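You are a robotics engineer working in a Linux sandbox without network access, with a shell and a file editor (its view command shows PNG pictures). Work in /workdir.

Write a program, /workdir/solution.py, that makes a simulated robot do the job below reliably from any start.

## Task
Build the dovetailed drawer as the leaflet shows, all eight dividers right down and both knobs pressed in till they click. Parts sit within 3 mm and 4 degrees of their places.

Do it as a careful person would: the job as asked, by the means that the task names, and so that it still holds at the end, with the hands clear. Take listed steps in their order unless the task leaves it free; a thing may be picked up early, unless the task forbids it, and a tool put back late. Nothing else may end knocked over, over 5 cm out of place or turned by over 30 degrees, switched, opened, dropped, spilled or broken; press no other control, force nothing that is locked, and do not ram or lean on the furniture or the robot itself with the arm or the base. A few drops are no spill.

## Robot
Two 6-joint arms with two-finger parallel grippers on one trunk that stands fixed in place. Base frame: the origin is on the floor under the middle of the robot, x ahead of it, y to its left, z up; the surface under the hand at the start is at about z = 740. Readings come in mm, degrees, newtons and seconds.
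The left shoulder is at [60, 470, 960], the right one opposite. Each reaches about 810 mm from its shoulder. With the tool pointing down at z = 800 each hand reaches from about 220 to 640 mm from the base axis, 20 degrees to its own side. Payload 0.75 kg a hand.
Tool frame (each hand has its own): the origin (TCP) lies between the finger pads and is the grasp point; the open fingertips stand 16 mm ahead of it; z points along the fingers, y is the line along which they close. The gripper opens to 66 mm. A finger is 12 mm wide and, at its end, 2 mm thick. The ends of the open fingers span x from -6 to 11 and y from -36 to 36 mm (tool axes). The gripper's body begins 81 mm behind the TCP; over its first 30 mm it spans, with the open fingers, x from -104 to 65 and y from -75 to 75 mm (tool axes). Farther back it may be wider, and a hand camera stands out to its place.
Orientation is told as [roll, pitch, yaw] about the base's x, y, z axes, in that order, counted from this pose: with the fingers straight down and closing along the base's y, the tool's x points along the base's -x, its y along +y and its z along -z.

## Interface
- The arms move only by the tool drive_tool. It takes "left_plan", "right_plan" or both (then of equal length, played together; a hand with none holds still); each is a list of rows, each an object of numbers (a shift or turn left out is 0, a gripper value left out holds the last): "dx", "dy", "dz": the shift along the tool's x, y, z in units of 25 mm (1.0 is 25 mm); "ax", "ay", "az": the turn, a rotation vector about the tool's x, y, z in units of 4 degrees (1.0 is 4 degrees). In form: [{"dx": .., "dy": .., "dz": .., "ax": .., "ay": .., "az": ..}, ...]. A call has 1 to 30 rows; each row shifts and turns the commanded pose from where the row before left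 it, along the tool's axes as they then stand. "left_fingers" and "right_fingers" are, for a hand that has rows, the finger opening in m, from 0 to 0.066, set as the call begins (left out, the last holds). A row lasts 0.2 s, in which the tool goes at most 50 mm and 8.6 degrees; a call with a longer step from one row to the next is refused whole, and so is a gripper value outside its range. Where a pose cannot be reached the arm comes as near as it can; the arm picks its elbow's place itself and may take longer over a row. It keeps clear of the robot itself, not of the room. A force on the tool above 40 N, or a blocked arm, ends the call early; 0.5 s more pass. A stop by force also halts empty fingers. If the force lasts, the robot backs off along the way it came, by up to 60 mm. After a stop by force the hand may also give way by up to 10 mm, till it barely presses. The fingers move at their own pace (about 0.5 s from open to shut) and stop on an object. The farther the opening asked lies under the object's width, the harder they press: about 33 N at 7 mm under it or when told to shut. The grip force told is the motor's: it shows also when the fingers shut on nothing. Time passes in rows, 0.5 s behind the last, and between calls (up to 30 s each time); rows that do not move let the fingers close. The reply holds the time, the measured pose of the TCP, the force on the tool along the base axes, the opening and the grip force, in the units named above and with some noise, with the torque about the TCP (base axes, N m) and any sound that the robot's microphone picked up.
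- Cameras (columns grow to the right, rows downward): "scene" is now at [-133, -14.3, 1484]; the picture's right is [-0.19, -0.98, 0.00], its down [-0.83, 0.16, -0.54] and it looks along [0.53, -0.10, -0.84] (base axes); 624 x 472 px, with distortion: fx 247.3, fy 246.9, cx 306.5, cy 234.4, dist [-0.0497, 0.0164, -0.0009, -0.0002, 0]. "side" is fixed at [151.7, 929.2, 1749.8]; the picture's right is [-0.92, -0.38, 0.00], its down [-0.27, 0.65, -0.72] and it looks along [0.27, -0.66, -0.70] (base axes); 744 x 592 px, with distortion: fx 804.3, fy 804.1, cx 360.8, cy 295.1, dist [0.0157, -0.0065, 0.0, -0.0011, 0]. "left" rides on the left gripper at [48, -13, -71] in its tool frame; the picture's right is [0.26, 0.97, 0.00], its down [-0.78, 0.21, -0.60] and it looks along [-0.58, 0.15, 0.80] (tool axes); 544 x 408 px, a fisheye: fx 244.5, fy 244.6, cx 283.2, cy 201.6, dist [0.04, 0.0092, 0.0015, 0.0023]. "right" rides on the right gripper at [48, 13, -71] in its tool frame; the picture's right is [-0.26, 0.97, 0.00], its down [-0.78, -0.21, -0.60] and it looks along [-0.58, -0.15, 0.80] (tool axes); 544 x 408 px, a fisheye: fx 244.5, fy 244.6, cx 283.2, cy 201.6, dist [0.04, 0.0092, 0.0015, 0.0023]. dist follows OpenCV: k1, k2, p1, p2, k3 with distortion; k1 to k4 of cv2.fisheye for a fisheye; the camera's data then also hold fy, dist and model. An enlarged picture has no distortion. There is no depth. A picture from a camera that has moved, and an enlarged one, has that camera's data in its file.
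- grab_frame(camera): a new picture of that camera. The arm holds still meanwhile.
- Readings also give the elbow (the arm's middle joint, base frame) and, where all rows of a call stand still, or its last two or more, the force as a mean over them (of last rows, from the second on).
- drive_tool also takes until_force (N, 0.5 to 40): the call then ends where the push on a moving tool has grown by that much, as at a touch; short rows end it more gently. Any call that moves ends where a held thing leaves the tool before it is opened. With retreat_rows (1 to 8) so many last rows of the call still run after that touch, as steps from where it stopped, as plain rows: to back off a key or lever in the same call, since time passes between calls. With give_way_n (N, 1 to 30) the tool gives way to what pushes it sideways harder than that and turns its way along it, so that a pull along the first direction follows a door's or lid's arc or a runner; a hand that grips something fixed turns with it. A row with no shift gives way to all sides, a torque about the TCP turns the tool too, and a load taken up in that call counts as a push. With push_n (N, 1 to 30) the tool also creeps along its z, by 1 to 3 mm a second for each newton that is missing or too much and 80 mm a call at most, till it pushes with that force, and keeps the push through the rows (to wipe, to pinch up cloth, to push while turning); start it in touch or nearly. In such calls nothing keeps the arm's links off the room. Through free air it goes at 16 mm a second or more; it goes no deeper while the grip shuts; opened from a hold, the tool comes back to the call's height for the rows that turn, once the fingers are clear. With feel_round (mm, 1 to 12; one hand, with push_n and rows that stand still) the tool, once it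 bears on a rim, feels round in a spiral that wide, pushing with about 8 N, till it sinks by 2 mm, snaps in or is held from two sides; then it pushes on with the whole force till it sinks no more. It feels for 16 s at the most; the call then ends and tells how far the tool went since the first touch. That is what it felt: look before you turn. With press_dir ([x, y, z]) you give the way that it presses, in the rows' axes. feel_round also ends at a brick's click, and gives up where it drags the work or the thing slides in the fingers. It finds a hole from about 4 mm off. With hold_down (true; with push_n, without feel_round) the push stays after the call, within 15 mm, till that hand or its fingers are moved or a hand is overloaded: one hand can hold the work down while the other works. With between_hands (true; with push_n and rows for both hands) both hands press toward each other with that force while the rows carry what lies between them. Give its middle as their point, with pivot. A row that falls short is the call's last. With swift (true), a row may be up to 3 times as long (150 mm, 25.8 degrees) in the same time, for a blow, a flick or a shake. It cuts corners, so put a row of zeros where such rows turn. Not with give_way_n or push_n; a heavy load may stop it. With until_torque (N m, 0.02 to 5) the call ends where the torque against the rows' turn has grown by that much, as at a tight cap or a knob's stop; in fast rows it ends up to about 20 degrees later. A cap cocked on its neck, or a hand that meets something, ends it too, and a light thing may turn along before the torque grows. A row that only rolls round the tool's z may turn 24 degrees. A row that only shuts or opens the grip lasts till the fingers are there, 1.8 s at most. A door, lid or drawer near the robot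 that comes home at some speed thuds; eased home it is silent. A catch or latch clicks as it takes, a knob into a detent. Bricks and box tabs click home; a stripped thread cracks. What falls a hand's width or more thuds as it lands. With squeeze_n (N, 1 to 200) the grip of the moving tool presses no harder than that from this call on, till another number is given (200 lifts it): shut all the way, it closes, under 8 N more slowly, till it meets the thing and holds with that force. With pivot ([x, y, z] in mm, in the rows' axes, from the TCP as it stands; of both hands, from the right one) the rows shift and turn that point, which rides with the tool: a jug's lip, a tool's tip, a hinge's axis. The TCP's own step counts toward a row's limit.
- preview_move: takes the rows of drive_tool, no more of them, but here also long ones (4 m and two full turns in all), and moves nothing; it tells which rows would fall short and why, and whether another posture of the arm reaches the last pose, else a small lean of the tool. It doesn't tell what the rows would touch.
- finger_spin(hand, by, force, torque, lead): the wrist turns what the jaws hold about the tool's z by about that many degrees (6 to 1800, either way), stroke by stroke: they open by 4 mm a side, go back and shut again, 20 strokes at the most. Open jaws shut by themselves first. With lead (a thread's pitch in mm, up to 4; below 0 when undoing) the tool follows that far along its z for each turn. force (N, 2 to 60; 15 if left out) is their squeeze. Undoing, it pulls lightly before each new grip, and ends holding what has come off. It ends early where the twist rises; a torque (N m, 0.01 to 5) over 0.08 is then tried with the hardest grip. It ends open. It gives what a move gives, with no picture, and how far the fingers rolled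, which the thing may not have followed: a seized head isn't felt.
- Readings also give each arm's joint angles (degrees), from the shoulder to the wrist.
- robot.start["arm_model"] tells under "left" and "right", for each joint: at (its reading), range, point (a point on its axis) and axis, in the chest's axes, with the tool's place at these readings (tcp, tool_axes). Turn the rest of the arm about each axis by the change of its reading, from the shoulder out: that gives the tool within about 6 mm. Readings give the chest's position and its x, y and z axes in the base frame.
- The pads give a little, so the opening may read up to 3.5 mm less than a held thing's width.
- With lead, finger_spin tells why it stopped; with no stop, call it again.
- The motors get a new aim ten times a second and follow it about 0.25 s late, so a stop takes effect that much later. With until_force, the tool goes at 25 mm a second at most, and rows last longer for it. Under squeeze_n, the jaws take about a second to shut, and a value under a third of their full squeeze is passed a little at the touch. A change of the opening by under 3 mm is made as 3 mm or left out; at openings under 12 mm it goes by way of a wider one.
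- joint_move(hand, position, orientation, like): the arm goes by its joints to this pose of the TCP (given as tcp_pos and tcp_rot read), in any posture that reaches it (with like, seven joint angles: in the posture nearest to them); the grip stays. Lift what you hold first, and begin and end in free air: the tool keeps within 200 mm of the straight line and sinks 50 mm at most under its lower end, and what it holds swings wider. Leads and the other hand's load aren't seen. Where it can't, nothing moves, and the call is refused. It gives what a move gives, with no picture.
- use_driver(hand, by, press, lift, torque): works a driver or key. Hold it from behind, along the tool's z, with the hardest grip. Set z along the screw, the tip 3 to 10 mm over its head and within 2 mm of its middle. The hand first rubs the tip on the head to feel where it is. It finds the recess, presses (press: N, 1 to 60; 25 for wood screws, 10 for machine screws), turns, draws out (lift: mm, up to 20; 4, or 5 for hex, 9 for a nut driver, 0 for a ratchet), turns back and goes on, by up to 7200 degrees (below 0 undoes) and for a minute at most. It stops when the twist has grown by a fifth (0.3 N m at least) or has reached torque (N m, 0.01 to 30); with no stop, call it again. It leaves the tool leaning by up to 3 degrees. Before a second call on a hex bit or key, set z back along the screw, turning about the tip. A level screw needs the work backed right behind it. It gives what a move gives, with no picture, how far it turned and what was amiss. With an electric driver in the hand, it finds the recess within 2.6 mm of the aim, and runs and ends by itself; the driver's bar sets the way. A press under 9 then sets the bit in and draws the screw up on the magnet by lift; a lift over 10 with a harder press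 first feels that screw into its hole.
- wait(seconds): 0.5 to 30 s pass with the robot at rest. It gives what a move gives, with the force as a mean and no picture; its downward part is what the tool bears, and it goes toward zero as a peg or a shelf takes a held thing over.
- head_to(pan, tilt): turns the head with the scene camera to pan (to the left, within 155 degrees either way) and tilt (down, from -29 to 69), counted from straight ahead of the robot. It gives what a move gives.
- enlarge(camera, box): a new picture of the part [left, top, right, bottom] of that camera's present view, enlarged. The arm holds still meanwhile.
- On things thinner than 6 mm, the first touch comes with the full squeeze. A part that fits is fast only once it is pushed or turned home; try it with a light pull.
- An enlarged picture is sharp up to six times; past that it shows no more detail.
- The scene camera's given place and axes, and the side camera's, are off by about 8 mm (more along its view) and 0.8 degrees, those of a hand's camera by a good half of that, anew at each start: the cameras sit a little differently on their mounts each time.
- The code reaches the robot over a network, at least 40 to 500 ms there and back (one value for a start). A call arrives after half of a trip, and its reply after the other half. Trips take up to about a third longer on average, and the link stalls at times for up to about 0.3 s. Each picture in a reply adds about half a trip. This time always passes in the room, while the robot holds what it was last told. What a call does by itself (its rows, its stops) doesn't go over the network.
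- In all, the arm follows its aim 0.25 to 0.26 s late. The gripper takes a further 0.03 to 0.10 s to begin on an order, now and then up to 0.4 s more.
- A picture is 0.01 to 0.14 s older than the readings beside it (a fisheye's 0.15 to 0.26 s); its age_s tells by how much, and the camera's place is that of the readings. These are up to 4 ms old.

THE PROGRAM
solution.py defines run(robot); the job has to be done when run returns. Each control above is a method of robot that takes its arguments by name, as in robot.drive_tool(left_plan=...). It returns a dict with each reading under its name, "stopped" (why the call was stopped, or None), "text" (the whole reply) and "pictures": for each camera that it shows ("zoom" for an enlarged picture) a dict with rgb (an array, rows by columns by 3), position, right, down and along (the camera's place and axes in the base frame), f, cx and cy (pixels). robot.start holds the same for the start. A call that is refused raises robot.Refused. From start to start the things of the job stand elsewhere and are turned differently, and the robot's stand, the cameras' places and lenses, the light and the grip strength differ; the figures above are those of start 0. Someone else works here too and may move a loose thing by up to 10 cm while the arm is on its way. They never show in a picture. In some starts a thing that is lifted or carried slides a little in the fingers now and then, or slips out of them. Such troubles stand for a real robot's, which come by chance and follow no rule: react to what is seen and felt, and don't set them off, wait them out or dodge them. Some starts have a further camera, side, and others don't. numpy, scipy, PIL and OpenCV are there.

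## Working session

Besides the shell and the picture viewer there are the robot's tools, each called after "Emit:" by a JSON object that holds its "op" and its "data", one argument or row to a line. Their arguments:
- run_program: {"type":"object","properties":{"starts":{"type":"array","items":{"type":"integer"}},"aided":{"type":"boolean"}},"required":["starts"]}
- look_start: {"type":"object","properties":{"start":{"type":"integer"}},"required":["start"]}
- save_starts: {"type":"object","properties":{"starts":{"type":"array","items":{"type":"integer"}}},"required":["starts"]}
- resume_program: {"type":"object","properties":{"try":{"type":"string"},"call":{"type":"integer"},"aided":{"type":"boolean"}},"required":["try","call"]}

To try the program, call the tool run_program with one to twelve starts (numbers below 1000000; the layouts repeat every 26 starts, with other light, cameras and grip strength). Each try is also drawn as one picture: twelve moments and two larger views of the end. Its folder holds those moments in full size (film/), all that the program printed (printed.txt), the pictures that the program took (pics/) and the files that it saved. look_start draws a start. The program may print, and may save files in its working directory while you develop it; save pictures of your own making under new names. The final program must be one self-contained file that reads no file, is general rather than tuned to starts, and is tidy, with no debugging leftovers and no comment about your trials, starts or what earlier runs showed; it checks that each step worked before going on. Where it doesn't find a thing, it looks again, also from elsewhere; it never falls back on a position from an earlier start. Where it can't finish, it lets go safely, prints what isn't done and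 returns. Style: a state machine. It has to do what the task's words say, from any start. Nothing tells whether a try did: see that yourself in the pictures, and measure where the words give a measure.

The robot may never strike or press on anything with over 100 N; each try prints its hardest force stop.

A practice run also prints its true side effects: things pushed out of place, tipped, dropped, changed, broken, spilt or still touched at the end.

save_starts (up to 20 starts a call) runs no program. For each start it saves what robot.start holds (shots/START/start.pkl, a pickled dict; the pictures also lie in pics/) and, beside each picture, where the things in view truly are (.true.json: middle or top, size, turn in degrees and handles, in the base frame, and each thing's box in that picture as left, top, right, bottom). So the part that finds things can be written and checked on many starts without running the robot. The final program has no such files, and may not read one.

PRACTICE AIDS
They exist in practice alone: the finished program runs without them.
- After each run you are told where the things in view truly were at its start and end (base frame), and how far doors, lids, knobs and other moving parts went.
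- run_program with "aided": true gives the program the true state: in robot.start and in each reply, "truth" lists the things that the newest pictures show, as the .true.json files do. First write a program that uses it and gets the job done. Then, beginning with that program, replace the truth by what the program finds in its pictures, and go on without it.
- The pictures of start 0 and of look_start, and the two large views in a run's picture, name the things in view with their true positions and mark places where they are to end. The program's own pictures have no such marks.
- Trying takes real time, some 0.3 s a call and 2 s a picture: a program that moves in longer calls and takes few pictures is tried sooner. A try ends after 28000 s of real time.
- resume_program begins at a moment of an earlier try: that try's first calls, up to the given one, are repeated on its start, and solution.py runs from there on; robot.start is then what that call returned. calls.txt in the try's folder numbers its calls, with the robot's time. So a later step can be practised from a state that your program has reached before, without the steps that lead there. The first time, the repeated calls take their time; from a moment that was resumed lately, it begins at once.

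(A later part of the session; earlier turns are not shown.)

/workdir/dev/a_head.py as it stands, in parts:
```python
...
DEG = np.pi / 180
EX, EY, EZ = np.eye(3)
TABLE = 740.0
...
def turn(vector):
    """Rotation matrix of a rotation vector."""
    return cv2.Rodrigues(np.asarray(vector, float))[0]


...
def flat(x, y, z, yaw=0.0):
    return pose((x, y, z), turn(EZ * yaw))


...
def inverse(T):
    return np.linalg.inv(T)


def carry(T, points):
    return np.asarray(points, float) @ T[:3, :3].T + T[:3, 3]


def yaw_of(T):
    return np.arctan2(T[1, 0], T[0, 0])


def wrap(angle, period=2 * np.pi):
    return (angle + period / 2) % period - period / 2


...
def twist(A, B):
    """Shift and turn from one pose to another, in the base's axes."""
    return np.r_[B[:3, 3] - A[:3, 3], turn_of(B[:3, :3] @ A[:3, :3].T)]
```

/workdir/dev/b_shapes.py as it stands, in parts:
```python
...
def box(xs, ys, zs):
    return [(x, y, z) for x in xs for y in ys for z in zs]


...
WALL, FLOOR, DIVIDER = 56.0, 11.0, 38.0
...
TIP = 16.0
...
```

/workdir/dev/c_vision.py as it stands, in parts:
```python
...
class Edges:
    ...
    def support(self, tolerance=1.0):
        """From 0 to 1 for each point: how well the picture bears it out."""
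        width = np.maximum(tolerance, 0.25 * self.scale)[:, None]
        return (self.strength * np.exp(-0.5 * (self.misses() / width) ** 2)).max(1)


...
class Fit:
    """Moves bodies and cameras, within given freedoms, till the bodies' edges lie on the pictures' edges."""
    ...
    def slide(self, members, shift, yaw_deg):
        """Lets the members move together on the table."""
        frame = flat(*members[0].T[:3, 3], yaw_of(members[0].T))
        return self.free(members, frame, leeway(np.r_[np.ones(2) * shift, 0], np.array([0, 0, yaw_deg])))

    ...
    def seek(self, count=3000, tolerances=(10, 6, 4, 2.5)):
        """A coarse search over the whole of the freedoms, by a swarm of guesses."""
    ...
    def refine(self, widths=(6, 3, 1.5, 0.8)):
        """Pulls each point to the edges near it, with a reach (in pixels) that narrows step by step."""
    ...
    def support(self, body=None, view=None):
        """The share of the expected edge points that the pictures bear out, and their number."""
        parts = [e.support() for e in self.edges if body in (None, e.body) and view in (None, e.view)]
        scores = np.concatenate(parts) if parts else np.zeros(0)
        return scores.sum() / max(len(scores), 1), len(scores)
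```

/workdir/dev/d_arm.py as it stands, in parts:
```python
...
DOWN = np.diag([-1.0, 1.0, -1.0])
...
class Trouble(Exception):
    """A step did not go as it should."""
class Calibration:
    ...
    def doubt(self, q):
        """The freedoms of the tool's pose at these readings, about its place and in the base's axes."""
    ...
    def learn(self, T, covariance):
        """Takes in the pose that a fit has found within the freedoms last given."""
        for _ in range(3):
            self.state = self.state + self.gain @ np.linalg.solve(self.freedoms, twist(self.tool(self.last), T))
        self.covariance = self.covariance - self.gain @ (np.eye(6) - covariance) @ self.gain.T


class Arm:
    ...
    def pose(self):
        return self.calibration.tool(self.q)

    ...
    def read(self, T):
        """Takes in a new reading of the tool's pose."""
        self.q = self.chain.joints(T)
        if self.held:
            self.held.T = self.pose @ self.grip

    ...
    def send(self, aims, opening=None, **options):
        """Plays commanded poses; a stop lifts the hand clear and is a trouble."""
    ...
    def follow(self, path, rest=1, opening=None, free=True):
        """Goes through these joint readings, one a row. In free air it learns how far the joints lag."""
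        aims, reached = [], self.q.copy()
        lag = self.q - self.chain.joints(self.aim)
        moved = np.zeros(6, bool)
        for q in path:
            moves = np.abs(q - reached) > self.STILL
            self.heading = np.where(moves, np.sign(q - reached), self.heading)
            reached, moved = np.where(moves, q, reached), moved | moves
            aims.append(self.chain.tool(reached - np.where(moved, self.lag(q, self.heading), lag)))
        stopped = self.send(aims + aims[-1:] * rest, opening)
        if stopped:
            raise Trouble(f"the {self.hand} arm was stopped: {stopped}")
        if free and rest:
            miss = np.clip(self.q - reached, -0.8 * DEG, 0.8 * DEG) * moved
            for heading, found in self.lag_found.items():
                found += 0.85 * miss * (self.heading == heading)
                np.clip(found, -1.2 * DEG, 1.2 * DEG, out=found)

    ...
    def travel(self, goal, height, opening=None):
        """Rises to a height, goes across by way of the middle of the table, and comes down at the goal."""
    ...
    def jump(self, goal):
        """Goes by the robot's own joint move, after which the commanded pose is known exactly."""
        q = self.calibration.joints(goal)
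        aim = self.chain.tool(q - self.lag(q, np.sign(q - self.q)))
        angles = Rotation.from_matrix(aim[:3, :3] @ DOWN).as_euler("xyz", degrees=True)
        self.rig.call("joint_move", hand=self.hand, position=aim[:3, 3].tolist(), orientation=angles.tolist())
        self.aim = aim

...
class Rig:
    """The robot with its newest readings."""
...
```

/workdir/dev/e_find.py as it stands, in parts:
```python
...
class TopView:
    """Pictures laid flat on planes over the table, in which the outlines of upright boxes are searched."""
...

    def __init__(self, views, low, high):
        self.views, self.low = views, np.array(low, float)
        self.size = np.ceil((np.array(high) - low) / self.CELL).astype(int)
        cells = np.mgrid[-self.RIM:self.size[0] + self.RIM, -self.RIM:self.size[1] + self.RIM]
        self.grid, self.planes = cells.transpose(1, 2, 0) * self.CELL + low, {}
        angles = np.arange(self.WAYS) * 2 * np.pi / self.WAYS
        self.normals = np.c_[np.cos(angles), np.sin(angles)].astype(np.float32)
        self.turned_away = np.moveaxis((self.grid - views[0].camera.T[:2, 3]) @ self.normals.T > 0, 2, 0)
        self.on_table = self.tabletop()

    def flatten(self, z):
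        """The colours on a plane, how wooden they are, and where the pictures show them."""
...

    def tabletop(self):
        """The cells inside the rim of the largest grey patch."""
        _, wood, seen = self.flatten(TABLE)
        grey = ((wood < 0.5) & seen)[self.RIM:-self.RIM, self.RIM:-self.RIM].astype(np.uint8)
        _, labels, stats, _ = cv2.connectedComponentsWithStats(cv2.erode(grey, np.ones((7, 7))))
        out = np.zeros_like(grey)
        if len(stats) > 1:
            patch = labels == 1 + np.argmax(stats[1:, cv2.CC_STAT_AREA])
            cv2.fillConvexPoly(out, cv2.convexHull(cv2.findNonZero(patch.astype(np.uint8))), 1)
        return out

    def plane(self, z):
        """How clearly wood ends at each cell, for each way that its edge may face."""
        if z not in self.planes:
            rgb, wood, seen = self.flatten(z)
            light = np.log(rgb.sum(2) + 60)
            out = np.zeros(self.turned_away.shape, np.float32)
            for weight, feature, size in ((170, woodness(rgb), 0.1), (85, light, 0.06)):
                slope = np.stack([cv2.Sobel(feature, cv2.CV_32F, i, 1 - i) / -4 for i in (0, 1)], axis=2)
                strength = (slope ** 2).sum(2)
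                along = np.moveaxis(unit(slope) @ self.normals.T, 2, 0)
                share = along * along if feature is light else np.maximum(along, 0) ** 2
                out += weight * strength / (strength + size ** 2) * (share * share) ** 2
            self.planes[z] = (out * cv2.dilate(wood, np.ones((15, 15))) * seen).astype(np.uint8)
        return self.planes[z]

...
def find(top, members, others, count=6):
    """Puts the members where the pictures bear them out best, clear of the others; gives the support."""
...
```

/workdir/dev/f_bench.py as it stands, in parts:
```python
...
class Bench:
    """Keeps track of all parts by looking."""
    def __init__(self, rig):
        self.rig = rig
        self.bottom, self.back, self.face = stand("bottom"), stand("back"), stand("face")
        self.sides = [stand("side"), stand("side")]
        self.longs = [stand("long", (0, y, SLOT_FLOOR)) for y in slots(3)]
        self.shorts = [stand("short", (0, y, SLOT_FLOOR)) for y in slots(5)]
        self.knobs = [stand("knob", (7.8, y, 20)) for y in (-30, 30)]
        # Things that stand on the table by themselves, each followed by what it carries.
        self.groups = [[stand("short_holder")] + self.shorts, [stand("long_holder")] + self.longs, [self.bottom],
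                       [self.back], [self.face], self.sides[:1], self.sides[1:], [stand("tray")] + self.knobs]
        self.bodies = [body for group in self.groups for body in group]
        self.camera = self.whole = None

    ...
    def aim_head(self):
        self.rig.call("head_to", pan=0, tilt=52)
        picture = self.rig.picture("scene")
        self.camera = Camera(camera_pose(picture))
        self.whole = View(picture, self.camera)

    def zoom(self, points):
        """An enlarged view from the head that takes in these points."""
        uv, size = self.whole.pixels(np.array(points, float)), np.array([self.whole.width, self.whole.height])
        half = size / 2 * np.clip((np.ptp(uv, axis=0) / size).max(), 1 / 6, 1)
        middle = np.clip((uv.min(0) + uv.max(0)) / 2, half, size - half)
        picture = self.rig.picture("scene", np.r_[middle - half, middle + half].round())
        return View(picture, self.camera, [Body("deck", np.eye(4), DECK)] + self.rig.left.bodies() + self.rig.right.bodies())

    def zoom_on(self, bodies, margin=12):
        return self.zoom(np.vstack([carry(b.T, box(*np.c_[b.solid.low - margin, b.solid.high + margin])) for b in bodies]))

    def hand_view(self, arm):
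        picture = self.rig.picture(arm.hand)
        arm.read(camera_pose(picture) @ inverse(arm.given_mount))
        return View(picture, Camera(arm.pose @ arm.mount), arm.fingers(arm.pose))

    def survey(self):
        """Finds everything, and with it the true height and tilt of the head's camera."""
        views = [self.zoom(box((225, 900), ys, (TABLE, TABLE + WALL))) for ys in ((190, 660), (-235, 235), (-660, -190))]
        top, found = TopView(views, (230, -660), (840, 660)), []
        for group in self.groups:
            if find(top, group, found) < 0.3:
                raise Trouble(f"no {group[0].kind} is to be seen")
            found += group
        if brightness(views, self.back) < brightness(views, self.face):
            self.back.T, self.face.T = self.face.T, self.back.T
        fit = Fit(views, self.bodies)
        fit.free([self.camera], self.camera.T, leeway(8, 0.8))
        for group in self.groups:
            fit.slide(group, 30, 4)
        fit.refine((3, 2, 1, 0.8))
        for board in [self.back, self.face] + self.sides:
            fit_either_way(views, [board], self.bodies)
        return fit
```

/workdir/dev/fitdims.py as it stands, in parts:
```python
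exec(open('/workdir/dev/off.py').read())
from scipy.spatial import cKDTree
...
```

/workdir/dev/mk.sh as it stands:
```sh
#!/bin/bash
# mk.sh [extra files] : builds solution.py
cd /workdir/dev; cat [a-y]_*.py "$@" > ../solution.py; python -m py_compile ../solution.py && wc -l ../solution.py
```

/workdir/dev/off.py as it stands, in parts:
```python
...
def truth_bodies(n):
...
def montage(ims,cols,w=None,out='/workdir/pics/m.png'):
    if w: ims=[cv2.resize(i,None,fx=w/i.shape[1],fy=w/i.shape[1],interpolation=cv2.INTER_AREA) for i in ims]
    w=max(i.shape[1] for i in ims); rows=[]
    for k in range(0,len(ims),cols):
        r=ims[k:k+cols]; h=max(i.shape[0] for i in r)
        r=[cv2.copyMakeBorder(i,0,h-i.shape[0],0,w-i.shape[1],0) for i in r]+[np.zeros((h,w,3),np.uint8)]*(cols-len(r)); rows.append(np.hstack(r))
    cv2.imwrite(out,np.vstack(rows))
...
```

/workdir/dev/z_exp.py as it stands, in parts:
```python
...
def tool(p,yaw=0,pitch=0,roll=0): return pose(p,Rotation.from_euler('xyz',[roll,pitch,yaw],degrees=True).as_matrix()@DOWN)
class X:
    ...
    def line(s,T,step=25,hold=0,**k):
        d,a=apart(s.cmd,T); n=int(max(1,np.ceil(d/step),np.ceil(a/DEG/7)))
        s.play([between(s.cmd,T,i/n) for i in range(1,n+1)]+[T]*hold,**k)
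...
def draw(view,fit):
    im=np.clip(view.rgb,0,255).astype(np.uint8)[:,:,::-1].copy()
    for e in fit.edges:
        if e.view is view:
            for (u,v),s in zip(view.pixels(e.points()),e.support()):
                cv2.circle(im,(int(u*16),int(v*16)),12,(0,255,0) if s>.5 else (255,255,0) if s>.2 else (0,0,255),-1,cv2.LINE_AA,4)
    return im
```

```bash
cd /workdir/dev
python - <<'E'
s=open('d_arm.py').read()
s=s.replace("found += 0.85 * miss","found += 0.5 * miss")
open('d_arm.py','w').write(s)
s=open('e_find.py').read()
s=s.replace("def __init__(self, views, low, high):","def __init__(self, views, low, high, table_rim=None):")
s=s.replace("        self.on_table = self.tabletop()\n","""        self.table_rim = self.grey_patch() if table_rim is None else table_rim
        self.on_table = self.filled([self.table_rim], self.low, self.size)
""")
i=s.index("    def tabletop(self):"); j=s.index("    def plane(self")
s=s[:i]+'''    def grey_patch(self):
        """The rim of the largest grey patch."""
        _, wood, seen = self.flatten(TABLE)
        inner = np.s_[self.RIM:-self.RIM, self.RIM:-self.RIM]
        grey = cv2.erode(((wood < 0.5) & seen)[inner].astype(np.uint8), np.ones((7, 7)))
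        _, labels, stats, _ = cv2.connectedComponentsWithStats(grey)
        if len(stats) < 2:
            raise Trouble("the table is not to be seen")
        points = self.grid[inner][labels == 1 + np.argmax(stats[1:, cv2.CC_STAT_AREA])]
        return points[ConvexHull(points).vertices]

    @classmethod
    def filled(cls, polygons, low, size):
        """A map of cells that is 1 inside these convex polygons."""
        out = np.zeros(size, np.uint8)
        for corners in polygons:
            cells = np.round((corners[:, :2] - low) / cls.CELL).astype(np.int32)
            cv2.fillConvexPoly(out, cv2.convexHull(cells[:, ::-1].copy()), 1)
        return out

'''+s[j:]
open('e_find.py','w').write(s)
s=open('f_bench.py').read()
s=s.replace("self.camera = self.whole = None","self.camera = self.whole = self.table_rim = None")
s=s.replace("        for group in self.groups:\n            if find","        self.table_rim = top.table_rim\n        for group in self.groups:\n            if find")
s=s.replace("np.vstack([carry(b.T, box(*np.c_[b.solid.low - margin, b.solid.high + margin])) for b in bodies])","np.vstack([body.corners(margin) for body in bodies])")
s+='''
    def locate(self, group, reach):
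        """Searches for a thing round its last place, with the head's camera."""
        centre, size = group[0].T[:2, 3], reach + np.linalg.norm(group[0].solid.high[:2])
        view = self.zoom(box(*np.c_[centre - size, centre + size], (TABLE, TABLE + WALL)))
        top = TopView([view], centre - reach, centre + reach, self.table_rim)
        return find(top, group, [body for body in self.bodies if body not in group], 3)

    def sight(self, arm, targets):
        """Finds the hand's true pose among the things near it."""
        view, before = self.hand_view(arm), arm.pose
        near = [b for b in self.bodies if b.kind != "knob" and np.linalg.norm(b.T[:3, 3] - before[:3, 3]) < 350]
        fit = Fit([view], near, self.bodies)
        hand = fit.free([view.camera] + view.screens, pose(before[:3, 3]), arm.calibration.doubt(arm.q))
        for group in self.groups:
            fit.slide(group, 1.5, 0.5)
        fit.seek().refine()
        arm.calibration.learn(view.camera.T @ inverse(arm.mount), fit.covariance[hand, hand])
        return fit
'''
open('f_bench.py','w').write(s)
s=open('b_shapes.py').read()
s+='''
    def corners(self, margin=0.0):
        return carry(self.T, box(*np.c_[self.solid.low - margin, self.solid.high + margin]))
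'''
open('b_shapes.py','w').write(s)
E
cat > g_drag.py <<'E'


# ---------------------------------------------------------------- sliding the bottom to the work place

def spots(xs, ys, step=30):
    """Points over a rectangle, as complex numbers."""
    x, y = (np.linspace(a, b, int((b - a) / step) + 2) for a, b in (xs, ys))
    return (x[:, None] + 1j * y).ravel()


class Room:
    """The free room round places on the table, which are given as complex numbers."""

    LOW, SIZE = np.array([100, -700]), (450, 700)

    def __init__(self, bodies):
        taken = TopView.filled([body.corners() for body in bodies], self.LOW, self.SIZE)
        free, inside = (cv2.distanceTransform(cells, cv2.DIST_L2, 3) for cells in (1 - taken, taken))
        self.map = (free - inside) * TopView.CELL

    def lack(self, places, wanted):
        i, j = (((v - low) / TopView.CELL).astype(int).clip(0, size - 1)
                for v, low, size in zip((places.real, places.imag), self.LOW, self.SIZE))
        return np.maximum(wanted - self.map[i, j], 0)


class Sliding:
    """The bottom is too wide to grip. A fingertip presses on it and drags it, and the rest trails behind."""

    TOUCHES = np.array([0, 100, -100, 100 + 60j, 100 - 60j, -100 + 60j, -100 - 60j])
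    TRAIL = np.array([1e6, 300, 300, 240, 240, 240, 240])
    RIM = np.array([p for p in spots((-120, 120), (-75, 75), 20) if abs(p.real) > 119 or abs(p.imag) > 74])
    WITH_SIDES = spots((-140, 140), (-84, 84), 14)
    WITH_BOARDS = np.r_[spots((-140, 140), (-95, 95)), spots((-85, 85), (-145, -95))]

    def __init__(self, bench):
        loose = [body for body in bench.bodies if body is not bench.bottom]
        self.room, self.later_room = Room(loose), Room([body for body in loose if body.kind != "side"])
        self.shoulders = np.array([complex(*arm.chain.shoulder[:2]) for arm in bench.rig.arms])
        self.place, self.yaw = complex(*bench.bottom.T[:2, 3]), yaw_of(bench.bottom.T)

    def site_cost(self, place, yaw):
        """Low where both arms reach all of the drawer, with its face to the right and room round it."""
        yaw = wrap(yaw, np.pi)
        cost = ((place.real - 365) / 10) ** 2 + ((place.imag + 15) / 45) ** 2 + (yaw / (6 * DEG)) ** 2
        for room, shape in ((self.room, self.WITH_SIDES), (self.later_room, self.WITH_BOARDS)):
            cost = cost + (room.lack(place[:, None] + np.exp(1j * yaw)[:, None] * shape, 16).max(1) / 4) ** 2
        return cost

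    def outcome(self, touches, shifts):
        """The cost of each row of drags, and the bottom's place and yaw after the first of them."""
        count = len(touches)
        place, yaw, cost, first = np.full(count, self.place), np.full(count, self.yaw), np.zeros(count), None
        least = self.room.lack(self.place + np.exp(1j * self.yaw) * self.RIM, 16)
        shares = np.linspace(0, 1, 7)
        for touch, shift in zip(touches.T, shifts.T):
            lever = self.TOUCHES[touch] * np.exp(1j * yaw)
            fingers = (place + lever)[:, None] + shift[:, None] * shares
            angle = np.angle((lever + 1e-6) * np.conj(shift))[:, None]
            turned = 2 * np.arctan(np.tan(angle / 2) * np.exp(-np.outer(abs(shift) / self.TRAIL[touch], shares))) - angle
            places, yaws = fingers - lever[:, None] * np.exp(1j * turned), yaw[:, None] + turned
            rims = places[..., None] + np.exp(1j * yaws)[..., None] * self.RIM
            crowding = (self.room.lack(rims, 16) - least).max((1, 2)).clip(0) + (215 - rims.real.min((1, 2))).clip(0) / 3
            reach = abs(fingers[:, :, None] - self.shoulders).max(1).min(1)
            strain = (reach - 630).clip(0) / 10 + self.room.lack(fingers, 45).max(1) / 3
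            cost += (crowding / 3) ** 2 + (strain ** 2 + 1 + abs(shift) / 150) * (abs(shift) > 1)
            place, yaw = places[:, -1], yaws[:, -1]
            first = first or (place, yaw)
        return cost + self.site_cost(place, yaw), first

    def plan(self):
        """The next drag (from, to, and the pose to be expected), or None if the bottom lies well."""
        dice, count = np.random.default_rng(0), 1200
        touches = dice.integers(len(self.TOUCHES), size=(count, 3))
        used = np.arange(3) <= dice.integers(3, size=(count, 1))
        shifts = dice.normal(size=(count, 3, 2)) @ (70, 70j) * used
        for spread in np.geomspace(50, 4, 16):
            best = np.argsort(self.outcome(touches, shifts)[0] + dice.uniform(0, spread / 5, count))[np.arange(count) % 150]
            touches, shifts = touches[best], shifts[best]
            shifts[150:] += dice.normal(size=(count - 150, 3, 2)) @ (spread, spread * 1j) * (shifts[150:] != 0) / 2
        costs, (places, yaws) = self.outcome(touches, shifts)
        k = np.argmin(costs)
        self.cost, self.best = self.site_cost(np.array([self.place]), np.array([self.yaw]))[0], costs[k]
        if self.cost < costs[k] + 1.5:
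            return None
        start = self.place + self.TOUCHES[touches[k, 0]] * np.exp(1j * self.yaw)
        ends = [np.array([p.real, p.imag, TABLE + FLOOR]) for p in (start, start + shifts[k, 0])]
        return *ends, flat(places[k].real, places[k].imag, TABLE, yaws[k])
E
cat > /tmp/d1.py <<'E'
exec(open('/workdir/dev/off.py').read())
from types import SimpleNamespace as NS
ims=[]
for n in range(26):
    tb=truth_bodies(n); B=[b for b in tb if b.kind=='bottom'][0]
    bench=NS(bodies=tb,bottom=B,rig=NS(arms=[NS(chain=NS(shoulder=np.array([60,s*470,960]))) for s in(1,-1)]))
    im=np.full((330,520,3),255,np.uint8); px=lambda p:np.c_[260-p[:,1]/2.5,400-p[:,0]/2.5].astype(np.int32)
    def poly(b,c): cv2.polylines(im,[cv2.convexHull(px(b.corners()))],True,c,1)
    for b in tb: poly(b,(0,0,0))
    t=time.time(); o=[]
    for k in range(7):
        S=Sliding(bench); p=S.plan(); o.append('%.0f/%.1f'%(S.cost,S.best))
        if p is None: break
        cv2.arrowedLine(im,*[tuple(map(int,q)) for q in px(np.array(p[:2]))],(0,0,255),1); B.T=p[2]; poly(B,(255,180,0))
    poly(B,(0,160,0)); cv2.putText(im,str(n),(5,15),0,.5,(0,0,0)); ims.append(im)
    print(n,k,o,B.T[:2,3].round(),round(wrap(yaw_of(B.T),np.pi)/DEG),'%.1fs'%(time.time()-t))
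montage(ims,5,400)
E
python /tmp/d1.py
```

```text
0 2 ['533/3.6', '279/2.1', '0/0.0'] [365.00 -16.00] 0 1.1s
1 2 ['87/3.8', '90/2.1', '0/0.1'] [365.00  -4.00] 1 1.0s
2 2 ['252/3.2', '65/1.7', '0/0.0'] [365.00 -10.00] 0 1.0s
3 2 ['147/3.7', '27/1.8', '0/0.0'] [365.00 -13.00] 1 1.0s
4 1 ['19/1.3', '0/0.0'] [365.00 -14.00] 0 0.7s
5 3 ['316/6.0', '57/3.4', '14/1.4', '0/0.0'] [365.00 -16.00] -1 1.4s
6 3 ['91/4.8', '95/3.7', '16/1.9', '0/0.3'] [ 365.00   10.00] 1 1.5s
7 1 ['39/1.8', '0/0.3'] [ 367.00    5.00] -2 0.7s
8 1 ['316/3.0', '0/0.4'] [364.00 -37.00] -3 0.8s
9 1 ['107/2.8', '1/0.8'] [ 365.00   13.00] 4 0.8s
10 1 ['35/1.7', '0/0.0'] [365.00 -16.00] 1 0.7s
11 1 ['89/2.2', '1/0.5'] [ 366.00   16.00] -1 0.8s
12 1 ['290/2.7', '0/0.5'] [ 365.00   11.00] 3 0.8s
13 1 ['251/2.9', '1/0.5'] [ 367.00   12.00] 2 0.7s
14 1 ['164/2.1', '0/0.0'] [365.00  -8.00] 1 0.8s
15 1 ['178/3.0', '1/0.9'] [ 367.00   22.00] -3 0.7s
16 1 ['165/1.9', '0/0.0'] [365.00 -21.00] -1 0.8s
17 3 ['272/6.1', '119/3.8', '48/1.8', '0/0.0'] [365.00 -12.00] 1 1.5s
18 1 ['321/2.6', '0/0.0'] [365.00 -14.00] 0 0.7s
19 2 ['299/7.5', '78/5.8', '4/4.1'] [ 365.00   75.00] 2 1.1s
20 1 ['81/2.2', '0/0.2'] [ 364.00    2.00] 2 0.7s
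21 2 ['657/4.9', '198/2.7', '1/0.7'] [ 364.00   22.00] -1 1.0s
22 1 ['117/1.8', '0/0.0'] [365.00 -10.00] 1 0.7s
23 1 ['86/1.8', '0/0.1'] [366.00  -1.00] 1 0.7s
24 1 ['303/7.0', '5/4.5'] [ 362.00   72.00] 5 0.7s
25 1 ['108/3.5', '2/1.8'] [ 367.00   36.00] 3 0.7s
```

View /workdir/pics/m.png

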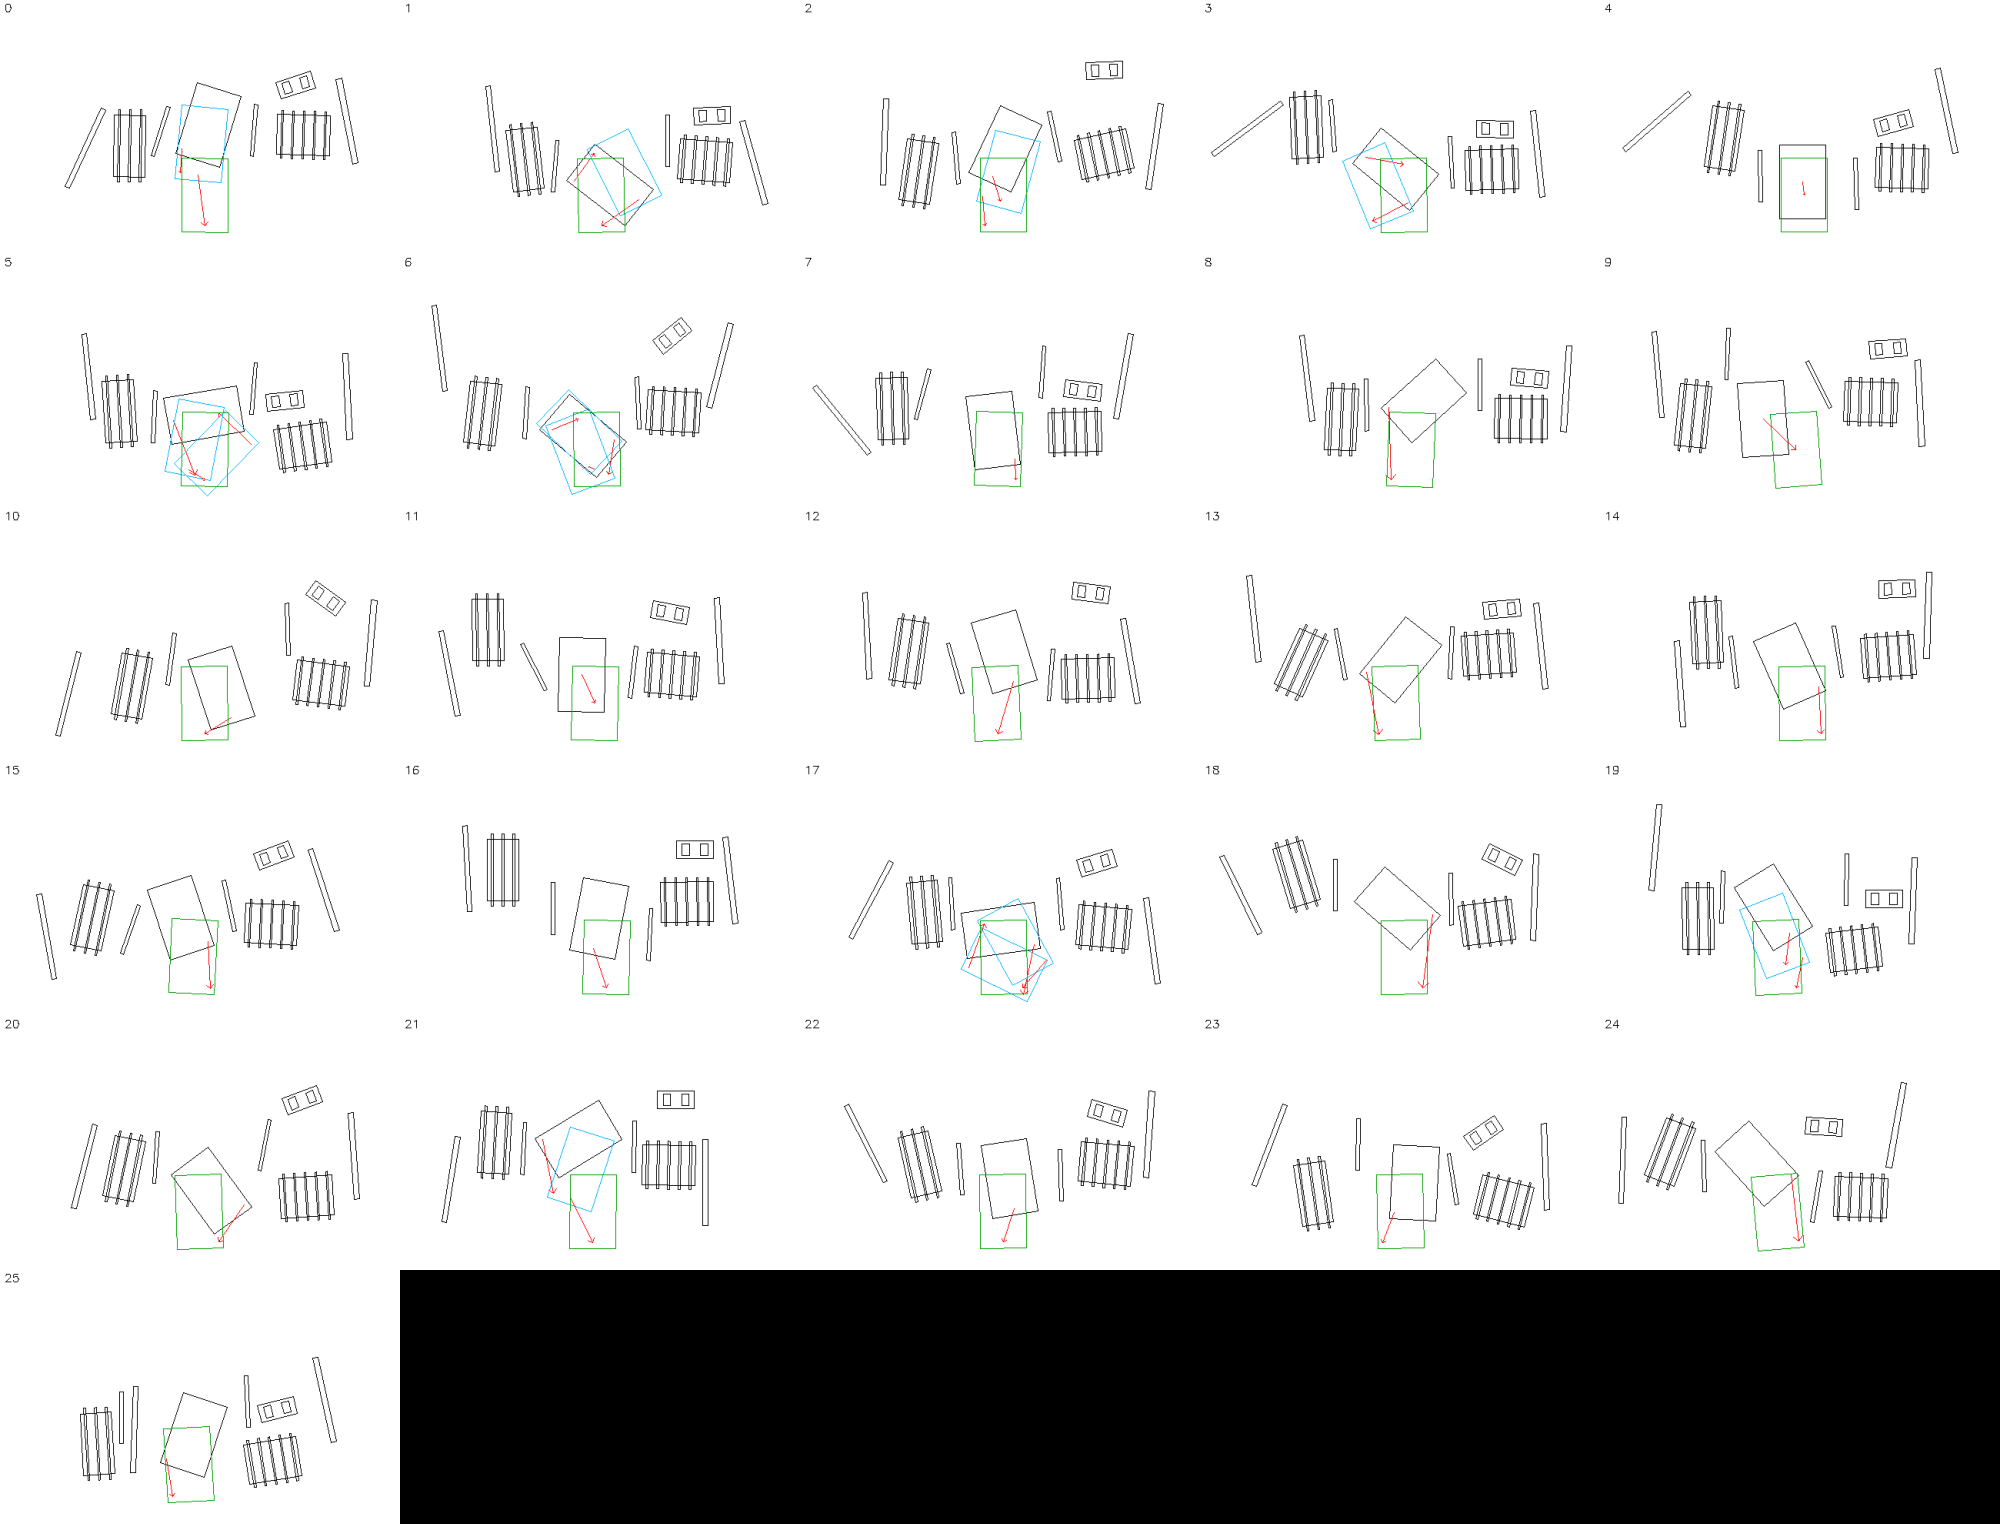

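```bash
cd /workdir/dev; cat > e10.py <<'E'
def run(robot):
    rig=Rig(robot); bench=Bench(rig)
    for a in rig.arms: a.jump(tool([330,a.side*560,1040],a.side*20))
    bench.aim_head(); bench.survey(); B=bench.bottom; last=None
    for k in range(6):
        S=Sliding(bench); p=S.plan(); print('cost %.1f best %.1f'%(S.cost,S.best),B.T[:2,3],round(yaw_of(B.T)/DEG,1))
        if p is None: break
        start,end,expect=p
        far=lambda a:max(np.linalg.norm((q-a.chain.shoulder)[:2]) for q in(start,end))
        a=min(rig.arms,key=lambda a:far(a)-(25 if a is last else 0))
        if last and last is not a: last.travel(tool([330,last.side*560,1040],last.side*20),900)
        last=a
        rad=np.arctan2(*((start+end)/2-a.chain.shoulder)[1::-1]); tilt=np.arcsin(max(0,far(a)-555)/216)
        R=turn(EZ*rad)@turn(-EY*tilt)@DOWN; G=lambda p:pose(p-R[:,2]*TIP,R)
        a.travel(G(start+EZ*70),850,opening=0); T0=a.pose
        fit=bench.sight(a,[B]); cv2.imwrite(f'L_{k}.jpg',draw(fit.views[0],fit)); print(a.hand,'tilt',round(tilt/DEG),'sight',twist(T0,a.pose)*(1,1,1,57,57,57),fit.support())
        a.line(G(start+EZ*12)); a.line(G(start),5,free=False); p0=a.pose
        a.send([a.aim]*3,push_n=12)
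        n=int(np.linalg.norm(end-start)/8)+2; T=a.aim
        print(a.send([pose((end-start)*i/n)@T for i in range(1,n+1)]+[pose(end-start)@T],push_n=12),a.force)
        p1=a.pose
        a.send([pose(EZ*20*i)@a.aim for i in(1,2,3,4,5)]); a.jump(a.pose)
        old=B.T; B.T=expect; s=bench.locate([B],60)
        if abs(wrap(yaw_of(B.T)-yaw_of(expect)))>1.6: B.T=B.T@flat(0,0,0,np.pi)
        tip=lambda T:T[:3,3]+T[:3,2]*TIP
        print(' want',(end-start)[:2],'went',tip(p1)-tip(p0),'z',tip(p0)[2],'touch',carry(inverse(old),tip(p0))[:2],'->',carry(inverse(B.T),tip(p1))[:2],'turn want %.1f got %.1f'%(wrap(yaw_of(expect)-yaw_of(old))/DEG,wrap(yaw_of(B.T)-yaw_of(old))/DEG),'off',(B.T-expect)[:2,3],'sup %.2f'%s)
E
./mk.sh z_exp.py e10.py
```

```text
1231 ../solution.py
```

Emit:
{"op": "run_program", "data": {
  "starts": [5,21]
}}

```text
start 5: the program ran to its end; ended at 91 s after 37 calls; force stops 0; side effects: none; picture: runs/015_start5/film.png
truly, at the start (base frame, mm): oak drawer bottom middle [477.0, -13.0, 745.0], turned 100.0 degrees; dovetailed side middle [471.0, 149.0, 768.0], turned -93.0 degrees; dovetailed side middle [563.0, -174.0, 768.0], turned 85.0 degrees; ash back board middle [601.0, 362.0, 768.0], turned 6.0 degrees; walnut face board middle [537.0, -479.0, 768.0], turned -177.0 degrees; long divider middle [487.0, 296.0, 767.0], turned 4.0 degrees; long divider middle [489.0, 262.0, 767.0], turned 4.0 degrees; long divider middle [491.0, 227.0, 767.0], turned 4.0 degrees; short divider middle [367.0, -265.0, 767.0], turned 8.0 degrees; short divider middle [372.0, -299.0, 767.0], turned 8.0 degrees; short divider middle [376.0, -334.0, 767.0], turned 8.0 degrees; short divider middle [381.0, -369.0, 767.0], turned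 8.0 degrees; short divider middle [386.0, -403.0, 767.0], turned 8.0 degrees; turned knob middle [520.0, -246.0, 760.0], turned -84.0 degrees; turned knob middle [526.0, -306.0, 760.0], turned -84.0 degrees; wide grooved holder middle [376.0, -334.0, 749.0], turned -82.0 degrees
truly, at the end (base frame, mm): oak drawer bottom middle [354.0, -33.0, 745.0], turned 171.0 degrees; dovetailed side middle [471.0, 149.0, 768.0], turned -93.0 degrees; dovetailed side middle [563.0, -174.0, 768.0], turned 85.0 degrees; ash back board middle [601.0, 362.0, 768.0], turned 6.0 degrees; walnut face board middle [537.0, -479.0, 768.0], turned -177.0 degrees; long divider middle [487.0, 296.0, 767.0], turned 4.0 degrees; long divider middle [489.0, 262.0, 767.0], turned 4.0 degrees; long divider middle [491.0, 227.0, 767.0], turned 4.0 degrees; short divider middle [367.0, -265.0, 767.0], turned 8.0 degrees; short divider middle [372.0, -299.0, 767.0], turned 8.0 degrees; short divider middle [376.0, -334.0, 767.0], turned 8.0 degrees; short divider middle [381.0, -369.0, 767.0], turned 8.0 degrees; short divider middle [386.0, -403.0, 767.0], turned 8.0 degrees; turned knob middle [520.0, -246.0, 760.0], turned -84.0 degrees; turned knob middle [526.0, -306.0, 760.0], turned -84.0 degrees; narrow grooved holder middle [489.0, 262.0, 749.0], turned -86.0 degrees
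cost 346.1 best 5.5 [489.85  -6.98] 100.0
left tilt 12 sight [12.45 11.04  0.65 -0.47  2.14  2.48] (np.float64(0.7394649075577042), 635)
None [14.70 -8.00 18.60]
 want [-236.01   -8.90] went [-209.49  -25.76    1.15] z 754.2246355607984 touch [100.10 -60.17] -> [ 81.07 -55.37] turn want 54.1 got 32.2 off [-23.77 -16.71] sup 0.62
cost 72.0 best 6.4 [335.54 -21.36] 132.3
right tilt 3 sight [14.35  1.37  1.44 -1.08  1.35 -0.37] (np.float64(0.7261356731855371), 699)
None [-13.90 -11.60  13.30]
 want [ 108.02   61.62] went [ 105.47   65.05    0.02] z 752.2102213998741 touch [-99.71  59.93] -> [-105.45   57.95] turn want 29.3 got 21.9 off [  3.15  13.12] sup 0.61
cost 27.7 best 1.7 [ 393.67   27.57] 154.2
left tilt 0 sight [ 0.75  3.42  0.02  0.16  0.09  0.09] (np.float64(0.6351121277802525), 766)
None [-0.50 15.50 16.00]
 want [-64.27 -84.97] went [-53.50 -79.51   0.05] z 752.2872708202527 touch [ 98.92 -59.81] -> [100.85 -56.66] turn want 25.0 got 16.6 off [ 2.59 -5.99] sup 0.58
cost 2.5 best 1.3 [367.28 -27.22] 170.8

start 21: the program ran to its end; ended at 92 s after 44 calls; force stops 0; side effects: none; picture: runs/015_start21/film.png
truly, at the start (base frame, mm): oak drawer bottom middle [600.0, 69.0, 745.0], turned -59.0 degrees; dovetailed side middle [569.0, 248.0, 768.0], turned -93.0 degrees; dovetailed side middle [575.0, -112.0, 768.0], turned 89.0 degrees; ash back board middle [468.0, 484.0, 768.0], turned -9.0 degrees; walnut face board middle [458.0, -342.0, 768.0], turned 180.0 degrees; long divider middle [590.0, 377.0, 767.0], turned -3.0 degrees; long divider middle [588.0, 342.0, 767.0], turned -3.0 degrees; long divider middle [586.0, 307.0, 767.0], turned -3.0 degrees; short divider middle [516.0, -154.0, 767.0], turned -1.0 degrees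; short divider middle [515.0, -189.0, 767.0], turned -1.0 degrees; short divider middle [515.0, -224.0, 767.0], turned -1.0 degrees; short divider middle [514.0, -259.0, 767.0], turned -1.0 degrees; short divider middle [514.0, -294.0, 767.0], turned -1.0 degrees; turned knob middle [728.0, -217.0, 760.0], turned -90.0 degrees; turned knob middle [728.0, -277.0, 760.0], turned -90.0 degrees; narrow grooved holder middle [588.0, 342.0, 749.0], turned -93.0 degrees
truly, at the end (base frame, mm): oak drawer bottom middle [359.0, 24.0, 745.0], turned -5.0 degrees; dovetailed side middle [569.0, 248.0, 768.0], turned -93.0 degrees; dovetailed side middle [575.0, -112.0, 768.0], turned 89.0 degrees; ash back board middle [468.0, 484.0, 768.0], turned -9.0 degrees; walnut face board middle [458.0, -342.0, 768.0], turned 180.0 degrees; long divider middle [590.0, 377.0, 767.0], turned -3.0 degrees; long divider middle [588.0, 342.0, 767.0], turned -3.0 degrees; long divider middle [586.0, 307.0, 767.0], turned -3.0 degrees; short divider middle [516.0, -154.0, 767.0], turned -1.0 degrees; short divider middle [515.0, -189.0, 767.0], turned -1.0 degrees; short divider middle [515.0, -224.0, 767.0], turned -1.0 degrees; short divider middle [514.0, -259.0, 767.0], turned -1.0 degrees; short divider middle [514.0, -294.0, 767.0], turned -1.0 degrees; turned knob middle [728.0, -217.0, 760.0], turned -90.0 degrees; turned knob middle [728.0, -277.0, 760.0], turned -90.0 degrees; wide grooved holder middle [515.0, -224.0, 749.0], turned -91.0 degrees
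cost 703.0 best 4.8 [ 610.17   72.22] -58.7
left tilt 17 sight [ 9.57  5.70  1.24 -2.23  1.19  3.65] (np.float64(0.6948002502414152), 1009)
None [16.70 -5.90 18.80]
 want [-152.77  -36.12] went [-123.45  -44.18    0.58] z 754.1645190213953 touch [-99.21  60.84] -> [-80.98  61.41] turn want 36.6 got 20.4 off [-14.28 -13.65] sup 0.67
cost 296.5 best 3.9 [ 512.59   45.98] -38.2
left tilt 0 sight [-1.01  0.02  0.19 -0.06  0.07 -0.13] (np.float64(0.6828808125106102), 715)
None [14.90 -6.20 15.40]
 want [-108.04  -27.15] went [-91.72 -28.34   0.46] z 751.5530766662185 touch [-100.51   59.67] -> [-87.42  59.16] turn want 24.8 got 13.7 off [-12.93  -9.80] sup 0.61
cost 78.4 best 2.5 [ 433.63   36.57] -24.5
left tilt 0 sight [-1.10  0.12 -0.02  0.16 -0.08  0.01] (np.float64(0.6020026773523303), 405)
None [10.40 -4.60 15.90]
 want [-102.79  -53.17] went [-87.04 -53.84   0.13] z 751.8707346386669 touch [-99.72  60.30] -> [-91.44  57.02] turn want 25.7 got 12.4 off [ -7.81 -17.72] sup 0.66
cost 5.2 best 2.2 [ 358.13    3.83] -12.1
right tilt 9 sight [ 7.50 10.73  1.39 -0.11 -2.92  3.77] (np.float64(0.7753215937309799), 830)
None [-11.10 -14.20  14.30]
 want [ 20.61  35.72] went [ 24.75  38.38   0.35] z 752.8353274847651 touch [ 99.95 -61.12] -> [104.20 -56.06] turn want 9.7 got 6.7 off [ 2.86  3.28] sup 0.69
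cost 1.9 best 1.7 [ 369.36   27.29] -5.4
```

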